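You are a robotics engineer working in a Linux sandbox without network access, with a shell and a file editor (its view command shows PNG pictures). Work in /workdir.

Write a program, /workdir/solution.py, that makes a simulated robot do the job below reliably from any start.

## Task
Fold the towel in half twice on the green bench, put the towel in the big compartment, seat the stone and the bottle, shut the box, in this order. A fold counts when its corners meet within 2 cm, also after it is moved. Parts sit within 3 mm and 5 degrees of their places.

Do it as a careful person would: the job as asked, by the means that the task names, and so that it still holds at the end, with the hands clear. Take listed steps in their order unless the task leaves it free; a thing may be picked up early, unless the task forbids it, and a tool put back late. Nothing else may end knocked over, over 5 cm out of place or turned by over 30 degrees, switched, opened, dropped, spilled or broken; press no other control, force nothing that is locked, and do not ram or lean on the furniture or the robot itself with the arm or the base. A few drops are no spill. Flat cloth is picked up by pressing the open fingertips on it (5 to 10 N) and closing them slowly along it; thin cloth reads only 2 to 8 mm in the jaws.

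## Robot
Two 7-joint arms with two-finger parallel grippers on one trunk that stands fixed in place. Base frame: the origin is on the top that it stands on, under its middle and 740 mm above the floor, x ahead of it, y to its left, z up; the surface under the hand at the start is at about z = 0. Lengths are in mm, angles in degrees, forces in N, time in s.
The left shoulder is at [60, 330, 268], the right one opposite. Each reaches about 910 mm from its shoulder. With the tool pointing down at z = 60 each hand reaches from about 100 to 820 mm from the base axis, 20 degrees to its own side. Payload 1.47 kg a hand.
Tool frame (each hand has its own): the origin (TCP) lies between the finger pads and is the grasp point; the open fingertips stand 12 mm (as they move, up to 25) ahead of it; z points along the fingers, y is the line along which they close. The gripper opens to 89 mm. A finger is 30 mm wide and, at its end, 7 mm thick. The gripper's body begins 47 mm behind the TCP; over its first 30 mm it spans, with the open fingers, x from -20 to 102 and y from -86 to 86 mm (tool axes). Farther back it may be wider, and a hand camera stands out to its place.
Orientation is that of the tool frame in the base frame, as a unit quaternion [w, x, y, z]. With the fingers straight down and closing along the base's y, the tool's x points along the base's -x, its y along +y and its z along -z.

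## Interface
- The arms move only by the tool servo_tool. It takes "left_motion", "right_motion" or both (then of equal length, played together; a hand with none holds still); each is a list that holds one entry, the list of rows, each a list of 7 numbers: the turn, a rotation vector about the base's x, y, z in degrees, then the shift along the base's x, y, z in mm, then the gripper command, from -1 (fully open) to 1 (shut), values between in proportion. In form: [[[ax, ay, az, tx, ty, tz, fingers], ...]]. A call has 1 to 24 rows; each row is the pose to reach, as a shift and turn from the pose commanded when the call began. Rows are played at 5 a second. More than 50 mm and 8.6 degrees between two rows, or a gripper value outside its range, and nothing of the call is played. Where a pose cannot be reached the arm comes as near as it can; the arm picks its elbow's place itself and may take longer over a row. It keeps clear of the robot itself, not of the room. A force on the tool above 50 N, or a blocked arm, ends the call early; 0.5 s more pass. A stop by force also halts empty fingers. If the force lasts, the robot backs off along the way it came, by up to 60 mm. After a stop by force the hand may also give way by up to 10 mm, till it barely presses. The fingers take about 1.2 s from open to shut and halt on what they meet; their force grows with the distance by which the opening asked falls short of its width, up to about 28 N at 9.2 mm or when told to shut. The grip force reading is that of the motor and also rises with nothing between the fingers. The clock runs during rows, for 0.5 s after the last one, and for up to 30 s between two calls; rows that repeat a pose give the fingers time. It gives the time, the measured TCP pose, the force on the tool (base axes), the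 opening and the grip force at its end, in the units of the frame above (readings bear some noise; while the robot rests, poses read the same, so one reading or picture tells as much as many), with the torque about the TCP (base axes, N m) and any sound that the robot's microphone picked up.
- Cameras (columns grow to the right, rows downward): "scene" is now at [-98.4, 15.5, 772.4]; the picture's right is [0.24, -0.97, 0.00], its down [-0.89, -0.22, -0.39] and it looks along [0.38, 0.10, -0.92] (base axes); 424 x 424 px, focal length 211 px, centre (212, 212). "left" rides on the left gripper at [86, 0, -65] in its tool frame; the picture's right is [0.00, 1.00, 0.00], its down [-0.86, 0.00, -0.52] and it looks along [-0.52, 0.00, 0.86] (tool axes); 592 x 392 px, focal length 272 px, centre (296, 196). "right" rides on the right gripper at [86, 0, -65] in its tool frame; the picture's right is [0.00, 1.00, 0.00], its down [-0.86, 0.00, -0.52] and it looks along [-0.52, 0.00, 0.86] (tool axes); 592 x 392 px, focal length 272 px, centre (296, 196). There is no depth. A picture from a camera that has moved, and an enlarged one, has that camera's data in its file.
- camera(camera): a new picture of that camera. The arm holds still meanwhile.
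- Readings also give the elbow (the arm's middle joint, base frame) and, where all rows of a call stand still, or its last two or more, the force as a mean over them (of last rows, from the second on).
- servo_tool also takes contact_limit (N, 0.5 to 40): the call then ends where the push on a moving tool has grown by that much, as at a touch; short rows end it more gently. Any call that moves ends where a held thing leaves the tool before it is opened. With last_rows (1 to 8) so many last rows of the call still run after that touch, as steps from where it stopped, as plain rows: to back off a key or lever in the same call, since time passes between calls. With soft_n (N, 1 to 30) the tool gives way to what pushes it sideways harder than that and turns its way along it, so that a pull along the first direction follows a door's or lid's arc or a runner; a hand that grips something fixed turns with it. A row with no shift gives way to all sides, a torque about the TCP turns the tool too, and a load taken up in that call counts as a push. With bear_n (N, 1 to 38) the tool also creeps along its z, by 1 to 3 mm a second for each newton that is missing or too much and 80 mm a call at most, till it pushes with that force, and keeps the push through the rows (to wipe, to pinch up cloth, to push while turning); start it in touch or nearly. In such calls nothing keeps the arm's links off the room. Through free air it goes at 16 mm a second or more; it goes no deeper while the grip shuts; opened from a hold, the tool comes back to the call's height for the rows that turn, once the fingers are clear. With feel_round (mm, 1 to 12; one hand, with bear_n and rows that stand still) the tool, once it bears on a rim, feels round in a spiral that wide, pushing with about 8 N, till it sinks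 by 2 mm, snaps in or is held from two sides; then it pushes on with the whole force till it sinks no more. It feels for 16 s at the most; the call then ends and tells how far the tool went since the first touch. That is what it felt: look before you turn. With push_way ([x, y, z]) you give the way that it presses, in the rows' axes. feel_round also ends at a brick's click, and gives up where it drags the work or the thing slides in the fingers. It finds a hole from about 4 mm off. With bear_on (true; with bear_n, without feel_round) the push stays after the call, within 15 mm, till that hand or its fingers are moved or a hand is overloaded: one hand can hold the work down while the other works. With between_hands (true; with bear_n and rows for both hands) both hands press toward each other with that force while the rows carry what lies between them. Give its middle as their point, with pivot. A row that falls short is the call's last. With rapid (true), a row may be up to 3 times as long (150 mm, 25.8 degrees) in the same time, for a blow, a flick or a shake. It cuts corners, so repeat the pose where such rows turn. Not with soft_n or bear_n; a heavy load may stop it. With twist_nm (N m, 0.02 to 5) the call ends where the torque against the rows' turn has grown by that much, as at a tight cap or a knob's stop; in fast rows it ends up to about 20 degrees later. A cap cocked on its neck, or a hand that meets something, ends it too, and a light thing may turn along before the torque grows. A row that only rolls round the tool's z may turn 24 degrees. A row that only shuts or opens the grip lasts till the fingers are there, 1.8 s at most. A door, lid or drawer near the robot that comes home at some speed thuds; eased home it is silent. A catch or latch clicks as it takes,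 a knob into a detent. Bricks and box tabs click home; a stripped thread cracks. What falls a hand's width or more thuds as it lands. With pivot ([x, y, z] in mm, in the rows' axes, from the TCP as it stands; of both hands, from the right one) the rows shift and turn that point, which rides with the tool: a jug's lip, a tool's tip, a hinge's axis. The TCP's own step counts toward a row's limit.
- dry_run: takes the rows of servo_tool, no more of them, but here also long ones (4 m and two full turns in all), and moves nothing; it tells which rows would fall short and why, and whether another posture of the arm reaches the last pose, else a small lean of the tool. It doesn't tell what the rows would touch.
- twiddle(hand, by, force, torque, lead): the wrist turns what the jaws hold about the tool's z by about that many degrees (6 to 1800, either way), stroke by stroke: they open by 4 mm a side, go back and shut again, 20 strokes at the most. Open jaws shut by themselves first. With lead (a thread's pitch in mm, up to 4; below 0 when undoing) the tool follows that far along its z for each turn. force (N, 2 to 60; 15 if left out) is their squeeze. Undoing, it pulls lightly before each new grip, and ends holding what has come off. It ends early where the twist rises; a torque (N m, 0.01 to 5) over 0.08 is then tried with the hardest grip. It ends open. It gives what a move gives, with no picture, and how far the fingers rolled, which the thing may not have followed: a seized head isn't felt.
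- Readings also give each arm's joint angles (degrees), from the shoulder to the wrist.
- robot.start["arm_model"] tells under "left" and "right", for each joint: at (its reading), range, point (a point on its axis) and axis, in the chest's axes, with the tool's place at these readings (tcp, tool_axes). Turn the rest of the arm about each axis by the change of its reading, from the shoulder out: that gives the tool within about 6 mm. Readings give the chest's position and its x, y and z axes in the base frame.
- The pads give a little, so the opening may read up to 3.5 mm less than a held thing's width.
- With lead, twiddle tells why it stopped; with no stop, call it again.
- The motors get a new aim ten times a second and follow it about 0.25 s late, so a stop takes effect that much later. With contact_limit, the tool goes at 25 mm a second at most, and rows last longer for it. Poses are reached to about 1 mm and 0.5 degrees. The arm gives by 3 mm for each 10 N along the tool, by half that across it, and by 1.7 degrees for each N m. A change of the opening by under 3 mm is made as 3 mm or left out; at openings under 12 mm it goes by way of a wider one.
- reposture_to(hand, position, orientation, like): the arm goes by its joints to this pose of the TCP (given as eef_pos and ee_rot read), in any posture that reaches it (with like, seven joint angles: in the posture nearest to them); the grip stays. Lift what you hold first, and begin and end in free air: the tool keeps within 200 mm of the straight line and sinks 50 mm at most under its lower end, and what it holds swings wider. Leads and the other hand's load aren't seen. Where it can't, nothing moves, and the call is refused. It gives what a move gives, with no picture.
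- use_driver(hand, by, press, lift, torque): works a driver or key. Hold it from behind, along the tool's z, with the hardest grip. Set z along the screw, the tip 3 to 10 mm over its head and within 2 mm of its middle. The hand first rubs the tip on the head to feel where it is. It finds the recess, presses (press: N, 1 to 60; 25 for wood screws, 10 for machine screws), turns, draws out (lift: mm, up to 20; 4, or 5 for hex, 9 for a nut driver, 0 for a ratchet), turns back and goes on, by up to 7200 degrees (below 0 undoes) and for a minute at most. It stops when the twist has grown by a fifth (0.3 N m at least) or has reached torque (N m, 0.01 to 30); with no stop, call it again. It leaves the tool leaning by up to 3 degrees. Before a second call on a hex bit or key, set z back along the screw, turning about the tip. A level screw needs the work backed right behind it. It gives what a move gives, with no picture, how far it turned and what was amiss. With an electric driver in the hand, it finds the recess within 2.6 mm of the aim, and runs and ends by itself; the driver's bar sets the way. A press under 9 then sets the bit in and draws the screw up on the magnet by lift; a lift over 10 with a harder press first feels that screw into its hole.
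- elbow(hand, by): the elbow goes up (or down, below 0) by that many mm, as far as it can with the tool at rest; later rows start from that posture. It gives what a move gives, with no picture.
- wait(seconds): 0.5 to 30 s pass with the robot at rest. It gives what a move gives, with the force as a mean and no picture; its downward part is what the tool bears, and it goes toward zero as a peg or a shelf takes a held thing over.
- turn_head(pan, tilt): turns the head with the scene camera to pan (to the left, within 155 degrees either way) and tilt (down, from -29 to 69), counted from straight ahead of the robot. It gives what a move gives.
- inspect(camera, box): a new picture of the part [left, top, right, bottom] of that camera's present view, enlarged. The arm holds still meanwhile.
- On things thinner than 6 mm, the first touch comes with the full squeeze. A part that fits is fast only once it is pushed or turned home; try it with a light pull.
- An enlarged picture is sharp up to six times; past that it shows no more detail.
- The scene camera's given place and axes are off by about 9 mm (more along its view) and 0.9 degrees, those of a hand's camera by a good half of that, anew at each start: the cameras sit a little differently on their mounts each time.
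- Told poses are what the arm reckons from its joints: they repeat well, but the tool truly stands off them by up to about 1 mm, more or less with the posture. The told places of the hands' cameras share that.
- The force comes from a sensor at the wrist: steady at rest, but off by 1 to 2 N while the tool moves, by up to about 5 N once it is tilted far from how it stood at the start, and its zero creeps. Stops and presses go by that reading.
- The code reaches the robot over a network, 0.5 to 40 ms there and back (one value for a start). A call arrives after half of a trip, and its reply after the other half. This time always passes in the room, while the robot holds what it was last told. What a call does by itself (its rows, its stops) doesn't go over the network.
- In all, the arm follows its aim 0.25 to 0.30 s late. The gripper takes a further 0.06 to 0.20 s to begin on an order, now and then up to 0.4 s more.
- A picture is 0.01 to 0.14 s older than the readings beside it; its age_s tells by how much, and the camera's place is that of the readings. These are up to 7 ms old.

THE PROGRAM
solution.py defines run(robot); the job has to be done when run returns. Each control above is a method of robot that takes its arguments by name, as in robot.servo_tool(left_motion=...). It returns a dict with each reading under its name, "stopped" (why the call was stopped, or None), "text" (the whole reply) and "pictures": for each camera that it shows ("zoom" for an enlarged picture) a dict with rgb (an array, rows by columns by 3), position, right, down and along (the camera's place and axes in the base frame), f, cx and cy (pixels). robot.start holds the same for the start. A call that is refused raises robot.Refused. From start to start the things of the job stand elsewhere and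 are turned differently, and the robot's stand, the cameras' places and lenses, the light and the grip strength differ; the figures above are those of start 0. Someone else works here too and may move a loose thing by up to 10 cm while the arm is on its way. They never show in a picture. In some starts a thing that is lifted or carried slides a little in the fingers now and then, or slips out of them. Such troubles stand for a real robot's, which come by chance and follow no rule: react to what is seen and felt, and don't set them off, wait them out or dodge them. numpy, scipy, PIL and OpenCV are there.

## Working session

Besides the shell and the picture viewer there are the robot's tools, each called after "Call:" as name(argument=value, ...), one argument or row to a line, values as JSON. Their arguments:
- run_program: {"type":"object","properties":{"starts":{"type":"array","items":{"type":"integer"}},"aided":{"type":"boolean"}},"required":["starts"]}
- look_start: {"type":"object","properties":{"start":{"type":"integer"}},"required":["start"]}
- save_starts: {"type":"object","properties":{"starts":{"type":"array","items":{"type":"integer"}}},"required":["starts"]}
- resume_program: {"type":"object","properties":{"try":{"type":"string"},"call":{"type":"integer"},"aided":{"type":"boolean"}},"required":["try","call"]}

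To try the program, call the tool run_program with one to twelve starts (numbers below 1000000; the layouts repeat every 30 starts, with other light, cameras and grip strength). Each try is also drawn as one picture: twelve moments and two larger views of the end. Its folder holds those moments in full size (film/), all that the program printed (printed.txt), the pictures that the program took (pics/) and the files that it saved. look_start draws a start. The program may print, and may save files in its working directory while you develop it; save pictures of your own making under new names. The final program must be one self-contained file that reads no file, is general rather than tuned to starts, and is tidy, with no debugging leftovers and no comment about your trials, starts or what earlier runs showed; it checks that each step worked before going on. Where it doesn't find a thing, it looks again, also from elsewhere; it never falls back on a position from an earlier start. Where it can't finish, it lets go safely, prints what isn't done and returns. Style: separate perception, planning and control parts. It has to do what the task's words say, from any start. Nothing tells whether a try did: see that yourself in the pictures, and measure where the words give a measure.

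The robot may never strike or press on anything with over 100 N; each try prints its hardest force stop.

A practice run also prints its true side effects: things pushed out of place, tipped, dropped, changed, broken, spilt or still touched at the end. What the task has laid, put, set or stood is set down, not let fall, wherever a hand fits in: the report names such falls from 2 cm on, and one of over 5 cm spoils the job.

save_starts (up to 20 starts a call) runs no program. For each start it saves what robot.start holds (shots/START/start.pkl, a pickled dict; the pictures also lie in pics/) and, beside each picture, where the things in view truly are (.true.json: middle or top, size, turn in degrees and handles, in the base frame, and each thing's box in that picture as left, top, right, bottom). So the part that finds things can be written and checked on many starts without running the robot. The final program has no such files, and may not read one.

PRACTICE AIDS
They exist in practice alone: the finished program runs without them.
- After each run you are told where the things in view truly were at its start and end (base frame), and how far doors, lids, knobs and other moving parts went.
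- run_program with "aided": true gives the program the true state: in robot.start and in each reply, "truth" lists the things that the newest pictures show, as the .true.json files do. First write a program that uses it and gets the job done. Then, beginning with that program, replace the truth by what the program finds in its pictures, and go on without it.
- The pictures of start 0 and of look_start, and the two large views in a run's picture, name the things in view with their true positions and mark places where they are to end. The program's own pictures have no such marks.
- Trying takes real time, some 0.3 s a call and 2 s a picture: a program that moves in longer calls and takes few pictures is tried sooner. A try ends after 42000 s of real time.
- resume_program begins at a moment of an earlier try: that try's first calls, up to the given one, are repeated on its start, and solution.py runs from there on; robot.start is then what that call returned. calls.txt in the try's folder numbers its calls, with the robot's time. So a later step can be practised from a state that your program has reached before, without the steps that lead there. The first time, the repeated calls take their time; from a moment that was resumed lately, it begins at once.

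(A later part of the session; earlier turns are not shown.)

```bash
cd /workdir && for s in 0 2 4 8 10 14 15 12 16 3 6 7; do echo == $s; awk '/COURSE Stroke\(kind=.flip/{on=1; print last} /TOWEL seen halve/{last=$0} /TOWEL released/{on=0} on' runs/188_start$s/log.txt | grep -vE "COURSE|landed|TEXT" | cut -d' ' -f3- | cut -c1-130 | tr '\n' ';' | sed 's/TOWEL //g'; echo; done; grep -n "flip" src_v6/j_folder.py src_v6/g_strokes.py | head -30
```

```text
== 0
seen halve top 10 [[6,-152,1],[-31,146,1],[-27,148,4],[6,-153,7]] 6 303;level 0.0 -0.32 8.9;bitten top 30 [[292,-74,1],[3,-57,1],[14,-59,30],[293,-75,6]] 31 291;bitten [(5.9, 16.4)];peeled 0.00 top 127 [[292,-74,1],[128,-67,102],[143,-69,127],[292,-75,6]] 29 195;
== 2
seen halve top 14 [[-29,-147,4],[-32,-146,1],[7,152,1],[6,152,3]] 4 302;level 0.0 -0.37 8.7;bitten top 27 [[7,61,27],[-1,63,1],[293,73,1],[292,74,3]] 27 294;bitten [(5.6, 14.5)];peeled 0.00 top 127 [[133,71,121],[107,50,89],[292,73,1],[292,74,3]] 46 206;
== 4
seen halve top 16 [[-4,150,1],[-5,-149,1],[-12,-152,3],[-23,147,1]] 19 302;level 0.0 -0.03 8.2;bitten top 24 [[9,-43,1],[286,-67,1],[290,-74,3],[6,-63,1]] 20 284;bitten [(7.6, 10.2)];peeled 0.00 top 142 [[117,-43,116],[286,-67,1],[290,-74,3],[113,-63,114]] 20 209;
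== 8
seen halve top 13 [[-11,150,1],[-26,-150,1],[-23,-152,2],[-17,150,2]] 7 301;level 0.0 -0.03 8.9;bitten top 24 [[288,69,1],[5,60,5],[9,62,18],[288,75,2]] 14 284;bitten [(6.8, 13.2)];peeled 0.00 top 135 [[284,68,1],[113,61,114],[128,68,126],[283,74,2]] 21 205;
== 10
seen halve top 7 [[-15,149,1],[-26,-150,1],[-23,-151,2],[-19,150,2]] 4 301;level 0.0 -0.29 8.1;bitten top 28 [[2,-58,1],[290,-75,1],[291,-72,2],[3,-59,5]] 4 289;bitten [(6.7, 13.7)];peeled 0.00 top 134 [[117,-60,119],[290,-75,1],[291,-72,2],[119,-64,123]] 6 211;
== 14
seen halve top 13 [[-10,148,1],[-2,-153,4],[0,-156,8],[-5,141,13]] 15 304;level 0.0 0.28 8.4;bitten top 38 [[-3,-60,1],[291,-76,4],[293,-72,8],[26,-53,38]] 47 296;bitten [(5.6, 20.4)];peeled 0.00 top 137 [[96,-37,105],[290,-76,4],[293,-72,8],[138,-56,136]] 55 222;
== 15
seen halve top 16 [[-15,149,1],[0,-151,1],[-3,-153,3],[-27,146,1]] 13 302;level 0.0 -0.28 7.8;bitten top 22 [[10,-52,5],[288,-73,1],[291,-76,3],[6,-65,11]] 14 285;bitten [(5.9, 21.2)];peeled 0.00 top 138 [[120,-50,114],[288,-73,1],[291,-76,3],[114,-61,121]] 14 214;
== 12
seen halve top 7 [[3,152,1],[-4,-149,1],[-7,-147,2],[0,153,3]] 4 302;level 0.0 -0.1 7.9;bitten top 29 [[5,-35,8],[295,-73,1],[294,-75,2],[10,-47,29]] 25 293;bitten [(2.8, 28.2)];peeled 0.00 top 144 [[117,-40,118],[287,-76,1],[285,-78,2],[130,-49,144]] 31 214;
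== 16
seen halve top 19 [[-17,-150,3],[-27,-149,1],[5,153,1],[6,151,12]] 11 303;level 0.0 -0.39 8.1;bitten top 28 [[291,-65,3],[291,-76,1],[3,-39,15],[4,-51,28]] 18 291;bitten [(3.9, 4.0)];peeled 0.00 top 134 [[291,-65,3],[291,-76,1],[107,-43,112],[166,-51,128]] 61 217;
== 3
seen halve top 10 [[5,146,1],[-19,-151,1],[-16,-152,3],[5,146,4]] 4 299;level 0.0 -0.11 9.3;bitten top 26 [[4,-41,9],[290,-75,1],[290,-71,3],[9,-60,26]] 26 288;bitten [(11.2, 25.2)];peeled 0.00 top 133 [[36,-89,9],[290,-75,1],[290,-71,3],[136,-65,132]] 160 255;
== 6
seen halve top 15 [[-22,137,2],[-19,148,2],[-16,-154,1],[-3,-160,5]] 15 309;level 0.0 -0.11 7.0;bitten top 29 [[12,-68,25],[-3,-53,4],[289,-78,1],[295,-66,5]] 30 299;bitten [(8.8, 28.2)];peeled 0.00 top 136 [[121,-66,128],[68,-91,1],[289,-78,1],[295,-66,5]] 140 228;seen halve top 17 [[6,-149,13],[-29,145,3],[-39,148,1],[1,-153,1]] 14 303;level 0.0 -0.14 8.8;bitten top 34 [[30,65,34],[289,65,3],[294,76,1],[3,56,1]] 44 292;bitten [(5.6, 3.8)];peeled 0.00 top 139 [[175,58,129],[289,65,3],[294,76,1],[118,56,112]] 60 209;
== 7
seen halve top 15 [[9,-152,1],[-30,147,1],[-28,152,3],[-1,-150,6]] 11 306;level 0.0 -0.21 9.3;bitten top 45 [[292,-68,1],[3,-40,1],[9,-42,45],[288,-76,7]] 45 291;bitten [(6.5, 4.7)];peeled 0.00 top 125 [[292,-68,1],[1,-69,22],[123,-64,119],[288,-76,7]] 156 292;
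src_v6/j_folder.py:128:            self._rub(frames, self._level(frames, rub, idle) if course.stroke.kind in ("flip", "stow") else rub)
src_v6/j_folder.py:154:        if course.stroke.kind == "flip":
src_v6/j_folder.py:162:                self._play([BITES["flip"].state(bite[None], opening, 10.0) for opening in range(0, 56, 11)], range(0, 56, 11))
src_v6/j_folder.py:164:        self._glide(course.carry[12 if course.stroke.kind == "flip" else 1:], 32.0, settle=2)
src_v6/j_folder.py:258:    def _flip(self, course):
src_v6/j_folder.py:283:        peek2("flipped", self)
src_v6/j_folder.py:317:        holds = folded_holds(towel, self.stroke, self.station) if self.stroke and self.stroke.kind in ("halve", "flip") else []
src_v6/j_folder.py:331:                self.stroke, self.station = {"pinch": self._halve, "flip": self._flip, "stow": self._stow, "spread": self._spread}[course.stroke.kind](course)
src_v6/g_strokes.py:9:# the flip, bites one end and lays it on the other, and the stow takes all four tips to the
src_v6/g_strokes.py:64:         "flip": Rub(55.0, 0.0, 0.6, 2.0, 8.0), "stow": Rub(88.0, 0.0, 0.0, 0.0, 10.0), "shift": Rub(88.0, 88.0, 0.0, 0.0, 8.0)}
src_v6/g_strokes.py:70:    """`kind` is "pinch", "halve", "flip", "stow", "spread" or "shift".
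src_v6/g_strokes.py:85:        """(along, height) of the jaws at the station, and for a flip their tilt."""
src_v6/g_strokes.py:90:        if self.kind == "flip":
src_v6/g_strokes.py:106:        return {"flip": (50.0, 0.0), "stow": (30.0, 0.0), "halve": (14.0, 0.0)}.get(self.kind, (58.0, 29.0))
src_v6/g_strokes.py:126:        if self.kind == "flip":
src_v6/g_strokes.py:136:        return [placed(station, self.length, 0.0, 135 * self.side) if self.kind == "flip" else placed(station, -102.0)]
src_v6/g_strokes.py:141:            return [flipping_hold(placed(frames, 0.0, end * HALF_SIDE, -90 * end), end) for end in (1, -1)]
src_v6/g_strokes.py:142:        if self.kind == "flip":
src_v6/g_strokes.py:149:    """The frames of the bites for a stroke, a cost for how little it promises and, for a flip, its station."""
src_v6/g_strokes.py:231:def flipping_hold(station, side, length=TOWEL_SIDE):
src_v6/g_strokes.py:234:    return Hold(Stroke("flip", (offset,), HALF_SIDE, length), [placed(station, BITE_DEPTH, offset)], station=station)
src_v6/g_strokes.py:276:    if stroke.kind == "flip":
src_v6/g_strokes.py:279:    holds = [flipping_hold(np.r_[tips[end], heading(tips[-end] - tips[end])], end, norm(tips[1] - tips[-1])) for end in tips]
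src_v6/g_strokes.py:376:        if self.stroke.kind == "flip":
src_v6/g_strokes.py:477:        if stroke.kind == "flip":
src_v6/g_strokes.py:490:        """For holds with arrays of frames: the cost of the stroke in the best stance, and after a flip that of stowing."""
src_v6/g_strokes.py:492:        if hold.stroke.kind == "flip":
src_v6/g_strokes.py:535:        if hold.stroke.kind != "flip":
```

```bash
cd /workdir && cat dev/fs.py; python3 dev/fs.py bitten:1,landed,released 188_start12 188_start16 188_start3 188_start7 188_start0 188_start10
```

```text
import sys,glob,cv2,numpy as np
# fs.py "tag:idx,tag:idx" RUN...
rows=[]
for r in sys.argv[2:]:
    row=[]
    for t in sys.argv[1].split(','):
        t,i=(t.split(':')+['0'])[:2]; fs=sorted(glob.glob(f'/workdir/runs/{r}/f[0-9]*_{t}.png'))
        im=cv2.imread(fs[int(i)]) if len(fs)>int(i) else np.zeros((256,256,3),np.uint8)
        if not row: cv2.putText(im,r.replace('start',''),(150,20),0,.6,(0,255,255))
        row.append(im)
    rows.append(np.hstack(row))
k=max(1,7//len(row)); rows+=[0*rows[0]]*(-len(rows)%k)
cv2.imwrite('/workdir/dev/m.png',np.vstack([np.hstack(rows[i:i+k]) for i in range(0,len(rows),k)]))
```

```bash
cd /workdir && cat > dev/fb.py <<'E'
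import sys,glob,cv2,numpy as np,re
# the pictures just before / at a tag:  fb.py landed -1,0,1 RUN...
rows=[]
for r in sys.argv[3:]:
    fs=sorted(glob.glob(f'/workdir/runs/{r}/f[0-9]*_*.png'),key=lambda f:int(re.search(r'/f(\d+)_',f)[1])); t,n=(sys.argv[1].split(':')+['0'])[:2]
    I=[i for i,f in enumerate(fs) if f.endswith('_'+t+'.png')]
    if len(I)<=int(n): continue
    row=[cv2.imread(fs[min(I[int(n)]+int(o),len(fs)-1)]) for o in sys.argv[2].split(',')]
    cv2.putText(row[0],r.replace('start',''),(150,20),0,.6,(0,255,255)); rows.append(np.hstack(row))
k=max(1,7//len(row)); rows+=[0*rows[0]]*(-len(rows)%k)
cv2.imwrite('/workdir/dev/m.png',np.vstack([np.hstack(rows[i:i+k]) for i in range(0,len(rows),k)]))
E
python3 dev/fb.py landed " -1,0,1" 188_start{12,16,3,7,6,0,10,14}
```

```text
(no output)
```

View /workdir/dev/m.png

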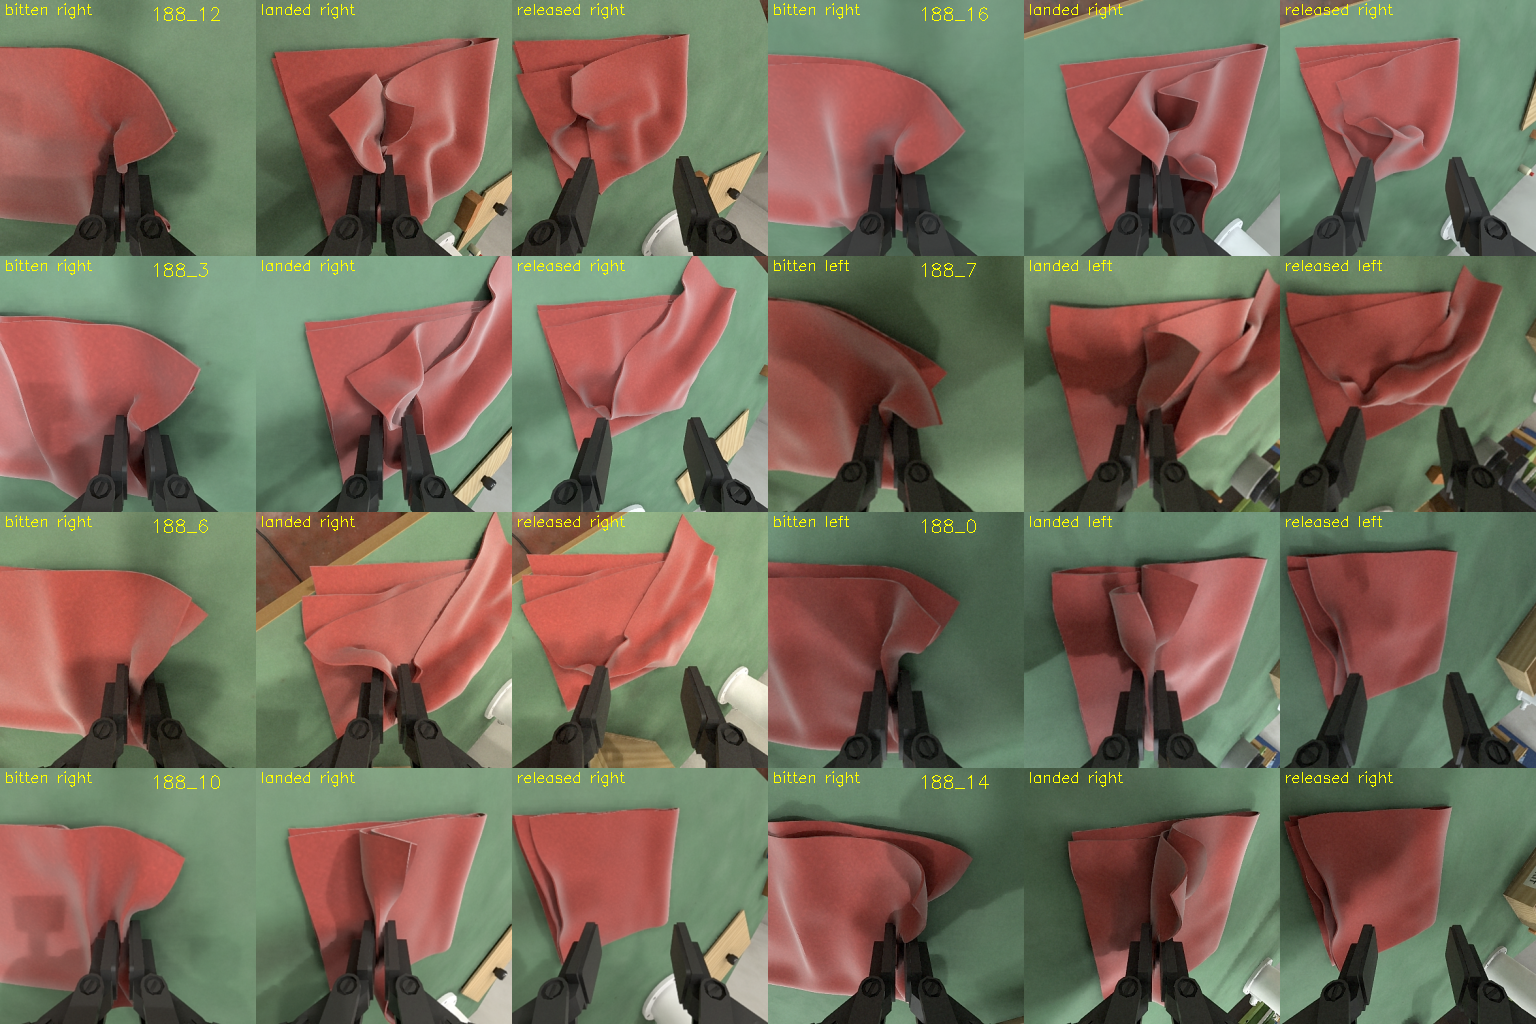

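```bash
cd /workdir && sed -n 268,283p src_v6/g_strokes.py; cat > dev/fq.py <<'E'
import sys,glob,re,numpy as np
R=[]
for d in sum([sorted(glob.glob(f'/workdir/runs/{r}_start*')) for r in sys.argv[1:]],[]):
    on=False; pre=None
    for l in open(d+'/log.txt'):
        m=re.search(r'TOWEL (\w+).*?top (\d+) (\[\[.*\]\]) (\d+) (\d+)',l)
        if 'COURSE' in l:
            on="'flip'" in l; r=dict(d=d.split('/')[-1].replace('start',''),pre=pre)
            if on: r['side']=-1 if 'offsets=(-' in l else 1; j=re.search(r"hand='(\w).*?side=(-?1)",l); r['jaw']=j[1]+('+' if int(j[2])==r['side'] else '-')
        if on and '] level' in l: r['lv']=[float(x) for x in l.split()[3:6]]
        if on and 'bitten [' in l and 'TOWEL' not in l: r['w']=eval(l.split('bitten')[1])[0]
        if m:
            K=np.array(eval(m[3]),float)
            if on and m[1]=='bitten':
                i=np.argsort(K[:,0])[:2]; i=sorted(i,key=lambda k:pre[k,2]); r['b']=(K[i]*[1,r['side'],1]).astype(int).tolist(); r['top']=m[2]; r['i']=i
                e=np.sign(pre[i[0],1]); r['off']=((pre[i[1]]-pre[i[0]])*[1,-e,1]).astype(int).tolist()
            if m[1]=='seen':
                if on and 'b' in r: r['res']=int(m[5]); R.append(r)
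                on=False; pre=K
for r in sorted(R,key=lambda r:r['res']): print(r['d'],r['jaw'],''.join(map(str,r['i'])),str(r['off']).replace(' ',''),r.get('lv'),r['w'],r['top'],str(r['b']).replace(' ',''),'=',r['res'])
E
python3 dev/fq.py 182 183 184 185 186 187 188
```

```text
def folded_holds(towel, stroke, station):
    """The next holds on a towel that a stroke has folded at a station; none if its outline is not that of the fold."""
    middle = np.r_[towel.prism.centre, station[2] + wrap(towel.prism.yaw - station[2], 90.0)]
    size = np.ptp(np.percentile(towel.seen_from(middle), (8, 92), axis=0), axis=0)
    excess = size - (HALF_SIDE, stroke.width)
    note("folded?", excess, towel.area / size.prod())
    if (excess > 22).any() or (excess < -22).any() or not 0.9 < towel.area / size.prod() < 1.06:
        return []
    if stroke.kind == "flip":
        return [stowing_hold(towel.square_corner(placed(middle, size[0] / 2, -stroke.side * size[1] / 2, 135 * stroke.side)))]
    tips = {end: towel.square_corner(placed(middle, -size[0] / 2, end * size[1] / 2, -45 * end))[:2] for end in (1, -1)}
    holds = [flipping_hold(np.r_[tips[end], heading(tips[-end] - tips[end])], end, norm(tips[1] - tips[-1])) for end in tips]
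    return [replace(hold, bites=[placed(bite, towel.edge_ahead(bite, 15.0) + BITE_DEPTH) for bite in hold.bites]) for hold in holds]


def arm_margin(hand, joints, room, opening):
183_7 l- 03 [-7,3,1] [0.0, -0.03, 7.7] (7.2, 8.3) 29 [[5,-59,1],[7,-64,4]] = 6
183_6 r- 10 [-3,7,0] [0.0, -0.05, 7.2] (5.2, 27.8) 21 [[-7,-55,1],[-2,-65,17]] = 7
182_7 l- 03 [-3,1,2] [0.0, -0.11, 8.0] (6.5, 12.9) 23 [[-3,-61,1],[-1,-62,7]] = 8
185_6 r- 10 [-5,10,0] [0.0, 0.25, 7.0] (5.6, 20.7) 34 [[-4,-49,1],[11,-56,34]] = 9
184_3 r- 03 [-5,-2,1] [0.0, 0.23, 8.9] (6.4, 12.0) 29 [[2,-41,6],[-1,-60,1]] = 10
184_7 l- 03 [-4,4,9] [0.25, 0.35, 7.5] (7.2, 9.7) 27 [[1,-57,1],[4,-63,12]] = 10
186_0 l- 03 [0,-1,8] [0.0, -0.12, 7.6] (7.3, 4.1) 49 [[8,-45,24],[24,-41,49]] = 10
186_4 r- 03 [-7,0,2] [0.0, -0.05, 8.1] (6.8, 19.9) 29 [[3,-55,1],[3,-61,7]] = 10
187_14 r- 03 [-2,10,12] [0.0, 0.12, 7.3] (6.9, 14.2) 31 [[-2,-56,4],[13,-55,31]] = 10
185_3 r- 03 [-2,-2,3] [0.0, -0.3, 9.2] (6.4, 18.1) 34 [[6,-41,6],[1,-57,13]] = 11
185_5 r- 10 [-2,3,1] [0.0, -0.21, 8.1] (7.2, 8.4) 22 [[6,-56,17],[11,-63,22]] = 11
186_7 l- 03 [-4,2,5] [0.0, 0.24, 8.5] (7.2, 11.0) 27 [[3,-60,1],[7,-66,4]] = 11
188_14 r- 03 [5,7,12] [0.0, 0.28, 8.4] (5.6, 20.4) 38 [[-3,-60,1],[26,-53,38]] = 11
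188_6 r- 30 [5,4,12] [0.0, -0.14, 8.8] (5.6, 3.8) 34 [[3,-56,1],[30,-65,34]] = 11
182_10 r- 30 [9,0,0] [0.0, -0.26, 5.5] (6.4, 23.7) 27 [[-11,-63,10],[-7,-57,2]] = 12
183_2 r- 03 [-4,0,6] [0.0, -0.17, 7.7] (6.4, 17.9) 29 [[2,-58,1],[0,-57,16]] = 12
184_0 l+ 03 [1,-2,9] [0.0, 0.18, 7.0] (5.3, 17.5) 26 [[3,-53,15],[8,-52,26]] = 12
185_15 r- 12 [1,0,2] [0.0, -0.07, 9.6] (6.4, 23.6) 30 [[-2,-57,1],[6,-62,30]] = 12
186_10 r- 03 [-3,-2,1] [0.16, 0.04, 6.7] (7.7, 12.0) 26 [[1,-56,1],[2,-58,3]] = 12
186_8 r- 03 [-5,1,2] [0.0, 0.03, 9.0] (5.1, 14.8) 23 [[3,-62,7],[5,-63,8]] = 12
188_10 r- 03 [-4,-1,1] [0.0, -0.29, 8.1] (6.7, 13.7) 28 [[2,-58,1],[3,-59,5]] = 12
183_12 r- 03 [-4,-2,1] [0.0, 0.11, 8.7] (6.8, 3.7) 22 [[2,-47,12],[-3,-57,11]] = 13
183_4 r- 12 [2,0,2] [0.0, 0.16, 8.4] (6.8, 17.5) 23 [[-5,-60,7],[0,-60,21]] = 13
183_8 r- 03 [-9,3,0] [0.0, 0.07, 7.7] (6.8, 9.4) 27 [[-1,-54,1],[0,-63,6]] = 13
185_4 r- 30 [10,-3,0] [0.0, 0.02, 7.8] (6.8, 12.8) 23 [[8,-64,12],[9,-54,6]] = 13
187_0 l+ 03 [1,-2,8] [0.0, 0.21, 8.5] (5.9, 17.3) 31 [[3,-60,1],[10,-48,31]] = 13
187_10 r- 03 [-5,-2,1] [0.0, 0.06, 8.7] (6.4, 20.3) 27 [[3,-59,1],[1,-61,2]] = 13
184_12 r- 03 [-3,0,2] [0.0, -0.14, 8.2] (6.8, 4.6) 36 [[7,-41,11],[14,-57,36]] = 14
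184_15 r- 03 [-1,-2,2] [0.0, 0.2, 8.0] (4.0, 27.4) 36 [[16,-45,25],[18,-53,36]] = 14
184_4 r- 03 [-3,-3,2] [0.23, 0.36, 8.0] (5.9, 15.9) 21 [[5,-62,1],[4,-60,2]] = 14
184_6 r- 10 [1,2,2] [-0.23, 0.26, 9.6] (6.4, 23.5) 20 [[1,-59,8],[6,-61,20]] = 14
184_8 r- 03 [-6,2,8] [0.0, 0.3, 8.1] (6.5, 12.1) 26 [[3,-57,1],[3,-59,1]] = 14
185_7 l- 03 [-4,3,2] [0.0, 0.2, 6.2] (7.2, 7.1) 27 [[2,-59,1],[5,-66,4]] = 14
186_15 r- 03 [-1,-3,2] [0.0, 0.03, 7.9] (6.8, 6.2) 34 [[-2,-59,1],[14,-59,34]] = 14
186_16 r- 03 [-4,-1,1] [0.0, -0.02, 8.6] (6.3, 22.5) 30 [[3,-55,1],[2,-56,3]] = 14
186_3 r- 12 [0,-4,1] [0.0, 0.07, 5.7] (6.4, 6.4) 19 [[1,-61,9],[2,-64,17]] = 14
187_15 r- 03 [0,-2,2] [0.0, 0.07, 7.4] (5.5, 16.7) 24 [[1,-59,1],[3,-56,4]] = 14
188_2 r- 10 [3,-1,3] [0.0, -0.37, 8.7] (5.6, 14.5) 27 [[-1,-63,1],[7,-61,27]] = 14
182_2 r- 23 [2,-3,1] [0.0, -0.02, 6.4] (6.0, 14.9) 22 [[-15,-57,1],[-12,-53,3]] = 15
185_10 r- 03 [-4,-2,1] [0.0, 0.3, 8.4] (7.7, 11.8) 28 [[4,-61,1],[5,-63,3]] = 15
187_12 r- 12 [0,1,2] [0.0, -0.25, 8.3] (7.1, 15.3) 31 [[-4,-58,5],[3,-59,24]] = 15
187_7 l- 12 [0,1,2] [0.0, -0.03, 7.7] (7.2, 6.6) 20 [[1,-57,1],[4,-63,19]] = 15
188_0 l- 12 [4,-2,3] [0.0, -0.32, 8.9] (5.9, 16.4) 30 [[3,-57,1],[14,-59,30]] = 15
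183_0 l- 12 [3,-1,2] [0.0, -0.25, 9.5] (6.4, 16.1) 28 [[-2,-58,1],[7,-60,28]] = 16
183_10 r- 12 [2,-1,1] [0.0, -0.09, 8.3] (6.1, 17.4) 29 [[-10,-62,1],[-1,-60,29]] = 16
183_15 r- 03 [-3,-2,2] [0.0, -0.15, 8.0] (6.8, 6.7) 28 [[2,-58,1],[2,-58,6]] = 16
183_16 r- 12 [-1,0,2] [0.0, -0.11, 7.6] (6.0, 21.5) 37 [[-6,-54,1],[9,-58,37]] = 16
184_16 r- 23 [2,0,3] [0.0, -0.22, 8.4] (5.1, 16.5) 24 [[0,-60,1],[7,-62,5]] = 16
184_2 r- 03 [-1,-1,6] [0.0, 0.05, 8.6] (6.4, 12.9) 23 [[5,-63,1],[5,-60,7]] = 16
185_0 l- 03 [0,-2,3] [-0.33, 0.34, 8.3] (5.3, 17.7) 23 [[2,-56,13],[6,-54,23]] = 16
185_2 r- 12 [3,-2,1] [0.0, 0.1, 8.9] (6.0, 16.1) 23 [[4,-61,1],[8,-60,23]] = 16
186_2 r- 23 [0,0,2] [0.0, -0.15, 8.8] (4.4, 22.5) 21 [[6,-46,1],[1,-54,1]] = 16
187_6 r- 01 [7,-12,1] [0.0, 0.24, 6.3] (3.2, 28.2) 32 [[12,-69,25],[-3,-50,1]] = 16
188_15 r- 30 [12,-3,0] [0.0, -0.28, 7.8] (5.9, 21.2) 22 [[6,-65,11],[10,-52,5]] = 16
182_6 r- 10 [-2,11,2] [0.0, -0.04, 6.2] (3.2, 27.7) 32 [[-14,-54,1],[-2,-70,23]] = 17
182_8 r- 03 [-6,-1,1] [0.0, 0.04, 9.0] (6.1, 7.2) 36 [[-9,-56,2],[-10,-62,1]] = 17
183_3 r- 12 [0,-1,2] [0.0, 0.08, 7.1] (6.7, 17.7) 18 [[1,-61,7],[2,-63,16]] = 17
184_10 r- 12 [3,-3,1] [0.0, -0.07, 8.6] (5.6, 20.1) 33 [[-5,-60,1],[8,-57,33]] = 17
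185_16 r- 10 [11,1,2] [0.24, 0.26, 8.0] (6.9, 17.9) 27 [[-1,-57,2],[12,-51,27]] = 17
185_8 r- 03 [-6,0,1] [0.0, -0.11, 8.1] (6.1, 15.4) 26 [[2,-57,1],[1,-56,3]] = 17
182_0 l- 12 [3,1,2] [0.0, -0.32, 9.6] (6.4, 19.0) 34 [[-16,-60,1],[1,-60,34]] = 18
182_5 r- 12 [-6,6,2] [0.0, 0.25, 9.0] (6.0, 14.8) 31 [[-10,-48,1],[0,-59,31]] = 18
182_15 r- 03 [-4,-1,1] [0.0, -0.25, 7.4] (7.3, 7.2) 28 [[-4,-59,1],[-5,-58,5]] = 19
188_8 r- 12 [3,-2,1] [0.0, -0.03, 8.9] (6.8, 13.2) 24 [[5,-60,5],[9,-62,18]] = 19
188_4 r- 30 [19,-3,0] [0.0, -0.03, 8.2] (7.6, 10.2) 24 [[6,-63,1],[9,-43,1]] = 20
182_12 r- 03 [-4,-1,2] [0.0, -0.26, 8.0] (5.9, 6.5) 36 [[-7,-41,8],[2,-58,36]] = 21
182_3 r- 03 [-1,-1,3] [0.27, -0.24, 8.7] (7.7, 9.9) 37 [[4,-48,4],[5,-56,37]] = 21
182_4 r- 03 [0,-2,2] [0.0, 0.23, 8.9] (6.8, 8.7) 33 [[-12,-58,1],[-12,-63,2]] = 22
187_3 r- 03 [-4,-1,2] [0.0, 0.25, 7.2] (6.4, 9.3) 33 [[4,-42,11],[8,-57,33]] = 24
188_16 r- 23 [1,2,11] [0.0, -0.39, 8.1] (3.9, 4.0) 28 [[3,-39,15],[4,-51,28]] = 28
187_4 r- 12 [-1,2,1] [-1.74, -0.65, 8.4] (5.9, 18.5) 19 [[5,-56,14],[7,-62,19]] = 29
187_8 r- 12 [2,-1,2] [0.0, -0.15, 8.2] (6.5, 18.5) 24 [[1,-53,8],[6,-56,23]] = 31
188_12 r- 03 [-3,-1,2] [0.0, -0.1, 7.9] (2.8, 28.2) 29 [[5,-35,8],[10,-47,29]] = 32
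187_2 r- 12 [2,0,2] [0.0, -0.26, 8.5] (6.8, 19.5) 29 [[6,-55,1],[18,-62,24]] = 34
185_12 r- 12 [-1,2,1] [0.0, 0.02, 8.4] (6.5, 18.0) 28 [[6,-58,8],[10,-65,11]] = 38
186_12 r- 12 [-3,3,1] [0.0, -0.07, 8.6] (6.8, 22.1) 25 [[2,-57,13],[6,-61,16]] = 38
182_17 l- 12 [-15,30,5] [0.0, -0.33, 8.8] (7.3, 3.0) 25 [[-2,-37,1],[17,-82,1]] = 44
183_5 r- 03 [10,-8,8] [0.24, -0.29, 8.2] (5.5, 3.2) 31 [[6,-58,1],[3,-56,2]] = 110
188_3 r- 03 [0,0,3] [0.0, -0.11, 9.3] (11.2, 25.2) 26 [[4,-41,9],[9,-60,26]] = 160
186_6 r- 10 [-1,5,1] [0.0, 0.25, 7.0] (11.2, 23.8) 28 [[-4,-56,7],[7,-64,25]] = 162
188_6 r- 10 [-3,11,0] [0.0, -0.11, 7.0] (8.8, 28.2) 29 [[-3,-53,4],[12,-68,25]] = 169
188_7 l- 12 [2,-5,2] [0.0, -0.21, 9.3] (6.5, 4.7) 45 [[3,-40,1],[9,-42,45]] = 176
184_18 r- 21 [15,0,2] [0.0, 0.1, 8.5] (10.4, 22.6) 25 [[-1,-58,13],[8,-43,15]] = 191
```

```bash
cd /workdir && for s in 0 2 10 14 15; do echo == $s; awk '/COURSE Stroke\(kind=.stow/{on=1} /TOWEL seen/{on=0} on' runs/188_start$s/log.txt | grep -vE "COURSE|felt|FELT|paged|carried" | cut -d' ' -f3- | cut -c1-130 | tr '\n' ';' | sed 's/TOWEL //g'; echo; done; grep -hE -B1 "STOP" runs/188_start7/log.txt | cut -c1-330 | head; grep -h -B3 "arm cannot take" runs/188_start12/log.txt | cut -c1-200;  grep -h -B2 "refused" runs/188_start{0,8}/log.txt | cut -c1-300; python3 dev/fb.py loosed " -4,-3,-2,-1,0,1" 188_start{0,2,10,14,15}
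```

```text
== 0
tips top 19 [[3,-1,1],[11,0,10],[0,-9,5],[2,0,4]] 9 15;level 0.0 0.5 8.7;level -0.23 0.45 6.9;level -0.42 0.5 6.9;level -0.65 0.48 7.9;bitten top 50 [[22,43,1],[63,51,50],[20,46,12],[20,49,9]] 10 64;bitten [(5.9, 20.9)];loosed top 38 [[-14,-10,7],[-15,-1,20],[-19,-12,8],[-18,-7,8]] 5 17;tips top 24 [[4,-8,7],[3,-1,16],[-1,-8,9],[1,-4,8]] 5 12;TROUBLE the corners of the towel do not meet;
== 2
tips top 19 [[0,10,6],[9,0,8],[6,1,1],[7,0,3]] 6 14;level 0.0 0.4 9.5;bitten top 56 [[19,-48,17],[38,-59,56],[13,-53,2],[20,-58,14]] 15 60;bitten [(6.8, 17.1)];loosed top 38 [[-11,15,12],[-9,4,26],[0,5,7],[-8,8,7]] 9 21;tips top 24 [[0,10,8],[3,3,12],[15,0,7],[3,1,7]] 9 18;TROUBLE the corners of the towel do not meet;
== 10
tips top 17 [[11,-1,6],[1,-1,1],[0,-4,2],[3,1,3]] 3 12;level 0.0 0.11 7.7;bitten top 47 [[32,65,44],[11,42,1],[12,48,8],[6,54,13]] 9 53;bitten [(5.1, 27.6)];loosed top 37 [[11,-1,22],[19,-15,7],[8,-9,7],[9,-1,9]] 13 22;tips top 34 [[3,-3,26],[21,-15,7],[9,-5,7],[1,1,17]] 15 28;TROUBLE the corners of the towel do not meet;
== 14
tips top 25 [[7,-1,10],[2,0,2],[-1,-3,3],[0,-6,4]] 4 11;level 0.0 -0.13 8.3;bitten top 47 [[14,61,40],[2,44,5],[5,44,7],[8,47,14]] 8 41;bitten [(5.2, 28.6)];loosed top 33 [[8,1,19],[14,-3,7],[3,-9,7],[8,-6,8]] 7 16;STOP servo_tool stopped in row 3 (right hand): the held thing left the tool;tips top 31 [[3,0,14],[9,-5,7],[-1,-5,7],[0,-3,8]] 8 10;INSIDE 1.51 24128.91;end top 30 [[435,-378,12],[428,-379,7],[434,-371,7],[434,-373,8]] 6 10;
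== 15
tips top 18 [[13,-10,8],[3,-3,1],[1,0,3],[7,0,7]] 7 16;level 0.0 0.1 8.2;bitten top 47 [[56,46,47],[17,49,9],[17,54,13],[12,57,13]] 6 57;bitten [(6.4, 9.9)];loosed top 37 [[13,-7,27],[13,-12,7],[12,-5,7],[9,-2,9]] 6 21;tips top 37 [[2,-8,17],[8,-15,7],[0,-12,7],[2,1,7]] 11 17;TROUBLE the corners of the towel do not meet;
[157 254s] TOWEL seen halve top 15 [[9,-152,1],[-30,147,1],[-28,152,3],[-1,-150,6]] 11 306
[168 268s] STOP servo_tool stopped in row 5 (left hand): the held thing left the tool
[168 270s] TROUBLE stopped in row 5 (left hand): the held thing left the tool; the commanded pose is now the measured one
[182 287s] STOP servo_tool stopped in row 5 (left hand): the held thing left the tool
[382 613s] PEEK hang 3 [ -1.6   0.1 -18.9]
[384 624s] entered jam 10.5
[384 624s] TROUBLE the hem of the towel stands across the fingers
[386 627s] TROUBLE the left arm cannot take that pose
[55 76s] TOWEL seen  top 56 [[180,106,1],[164,37,12],[151,84,24],[236,231,1]] 50 207
[56 76s] TROUBLE a posture was refused: it found no way there; nothing moved
--
[33 47s] TROUBLE a posture was refused: it found no way there; nothing moved
```

View /workdir/dev/m.png

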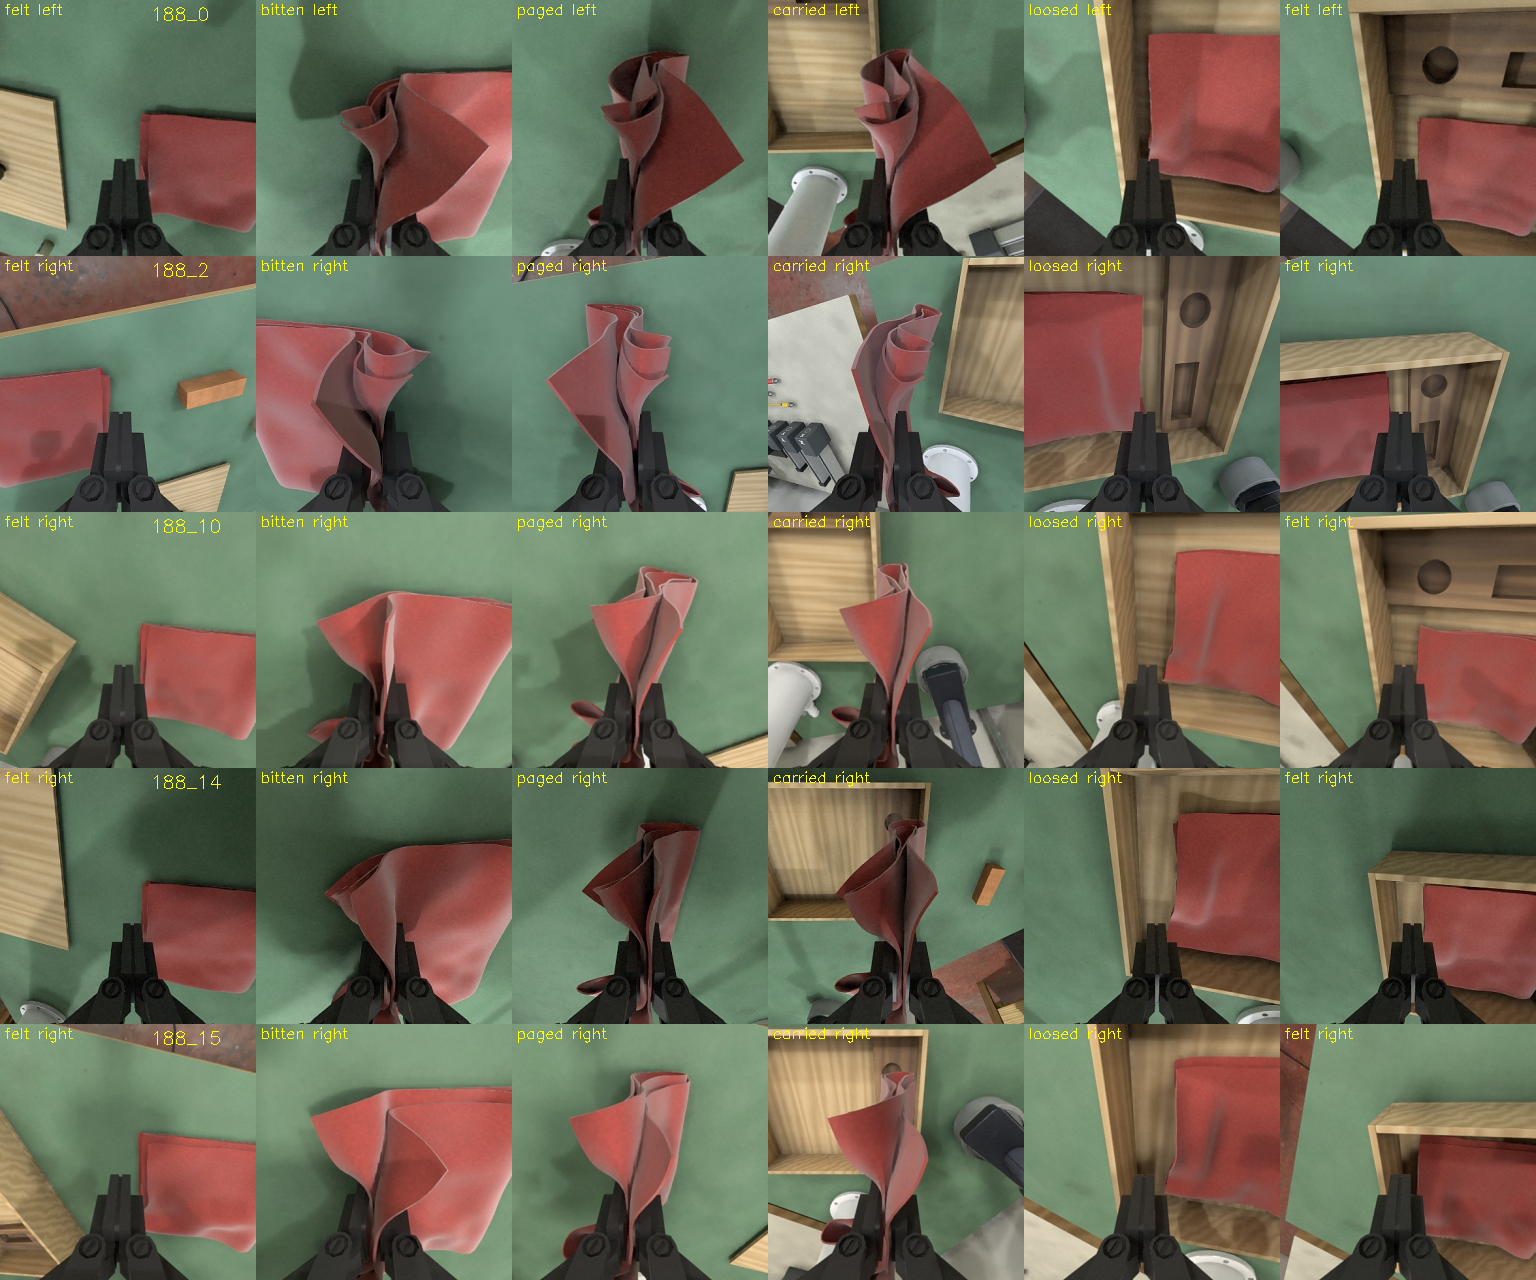

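```bash
cd /workdir && cat > /tmp/p3.py <<'E'
import sys; sys.path.insert(0,'/workdir/dev'); from ed import *
g='g_strokes.py'; j='j_folder.py'
sub(g,'(LAY + 11.0, 36.0), (LAY, 14.0)','(51.0, 36.0), (40.0, 14.0)')
sub(g,'"flip": FLIP_RELEASE','"flip": (50.0, 8.0, 50.0)')
sub(g,"onward = self._passing(stance, [(placed(frames, 12.0, stroke.side * aside), height, -12.0, 3.0) for aside, height in ((4, 12), (-25, 75))])",
      "onward = self._passing(stance, [(placed(frames, 12.0, 4.0 * stroke.side), height, -12.0, 3.0) for height in (12.0, 90.0)])")
between(j,'        if norm(stack - station) > DRAG_FROM:','        self._wipe(placed(station, 83.0','')
sub(j,'self._wipe(placed(station, 83.0','self._wipe(placed(np.r_[stack[:2], station[2]], 83.0')
sub(j,'''self._check_tips(stroke, stack, BOX_FLOOR, self._feel(placed(station, 12.0, -29.5 * stroke.side), HULLS["box"][:, 2].max()))''','self._check_tips(stroke, stack, BOX_FLOOR)')
sub(j,'''        self._check_tips(stroke, stack, 0.0, self._feel(placed(stack, -16.0), 0.0))
''','''        self.bare = self._feel(placed(stack, -16.0), 0.0)
        self._check_tips(stroke, stack, 0.0)
''')
sub(j,'''stack, floor, bare):
        """Feels whether all four layers reach to the stack's corner. `bare` is what the fingers felt without cloth."""''','''stack, floor):
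        """Feels whether all four layers reach to the stack's corner."""''')
sub(j,'floor) - bare for','floor) - self.bare for')
sub(j,'self.failed_bites, self.shifts_made = [], 0','self.failed_bites, self.shifts_made, self.bare = [], 0, 0.0')
sub(j,'(3.9, 8.0)','(3.75, 8.0)')
between(j,'        if course.stroke is not SHIFT:\n            self._rub','    def _slide','''        if course.stroke is not SHIFT:
            self._bite(course.stroke.kind, frames, self._level(frames, rub, idle) if course.stroke.kind in self.JAMS else rub)

    def _bite(self, kind, frames, rub):
        """Rubs the cloth up between the fingers, and flat again if one layer jams them so that the others would slip."""
        self._rub(frames, rub)
        self._play([self.state] * 3)
        width = self.arms.width(self.hands[0])
        peek2("bitten", self); tw("bitten", frames[0])
        note("bitten", [(width, self.arms.reply[self.hands[0] + "_gripper_force"])])
        self._check_grip()
        if width > 20:
            raise Trouble("the fingers hold more than cloth")
        if width > self.JAMS.get(kind, 20) and len(self.failed_bites) < 3:
            self._play([rub.state(frames, opening) for opening in rub.openings[::-1]], rub.openings[::-1], bear_n=rub.force / 2)
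            raise Trouble("the towel is jammed between the fingers")

''')
sub(j,'''(9.0, 18.5))
''','''(9.0, 18.5))
    JAMS = {"flip": 8.4, "stow": 9.5}
''')
sub(j,'''        if course.stroke.kind == "stow":
            self._glide(course.carry[1:3], 32.0, settle=3); peek2("paged", self); tw("paged", course.carry[0][0])
        self._glide(course.carry[{"flip": 12, "stow": 3}.get(course.stroke.kind, 1):], 32.0, settle=2)''','''        self._glide(course.carry[12 if course.stroke.kind == "flip" else 1:], 32.0, settle=2)''')
E
python3 /tmp/p3.py; cat > dev/e74.py <<'E'
LIMIT = 1150
_view0 = Eyes._view
def _view1(s, *a): v = _view0(s, *a); v.call = _S['calls']; return v
Eyes._view = _view1
def _feel3(self, frame, floor):
    h = self.hands[0]; over = PAT.state(frame[None], 0.0, floor + 24.0)
    self._glide([PAT.state(frame[None], 0.0, self.state[0, 3]), over], 20.0, settle=3); f0 = self.arms.force(h)[2]
    self._glide([self._at_height(floor + 7.0)], 6.0, contact_limit=4.0); out = [f0]
    for F in (1.5, 3.0, 6.0):
        self._play([self._at_height(self._tip_height())] * 9, bear_n=F); out += [self._tip_height() - floor, self.arms.force(h)[2]]
    self._glide([over], 20.0); _S['feel'] = [round(float(x), 2) for x in out]
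    return out[3]
Folder._feel = _feel3
def _check3(self, stroke, stack, floor):
    if not floor: note('BARE', _S['feel'])
    tw('tips', stack); L = []
    for ahead, aside in (*self.TIP_REACHES, (17, 17), (22, 22), (9, 9)):
        L.append(self._feel(placed(stack, ahead - 7.0, stroke.side * (aside - 15.0)), floor) - self.bare)
        self.eyes.look(self.hands[0]); K = Rect(stack[:2], stack[2], (0, 0)).inward(KK()) * [1, stroke.side]
        note('PROBE', floor, (ahead, aside), _S['feel'], ((ahead, aside) - K).round(1).tolist())
    self._glide([self._at_height(90.0)], 20.0); peek2('felt', self); D = tw('felt', stack); note('FELT', stroke.side, self.bare, *L); HIST.append(f'{D[5]}~{max(L[:3]):.2f}')
    if floor: raise TimeoutError
    if D[5] > 26:
        self.station = None; raise Trouble('corners')
Folder._check_tips = _check3
E
sh dev/b.sh dev/cloth.py dev/nop.py dev/e74.py; python3 dev/chk.py
```

```text
undefined bare in _check_tips
```

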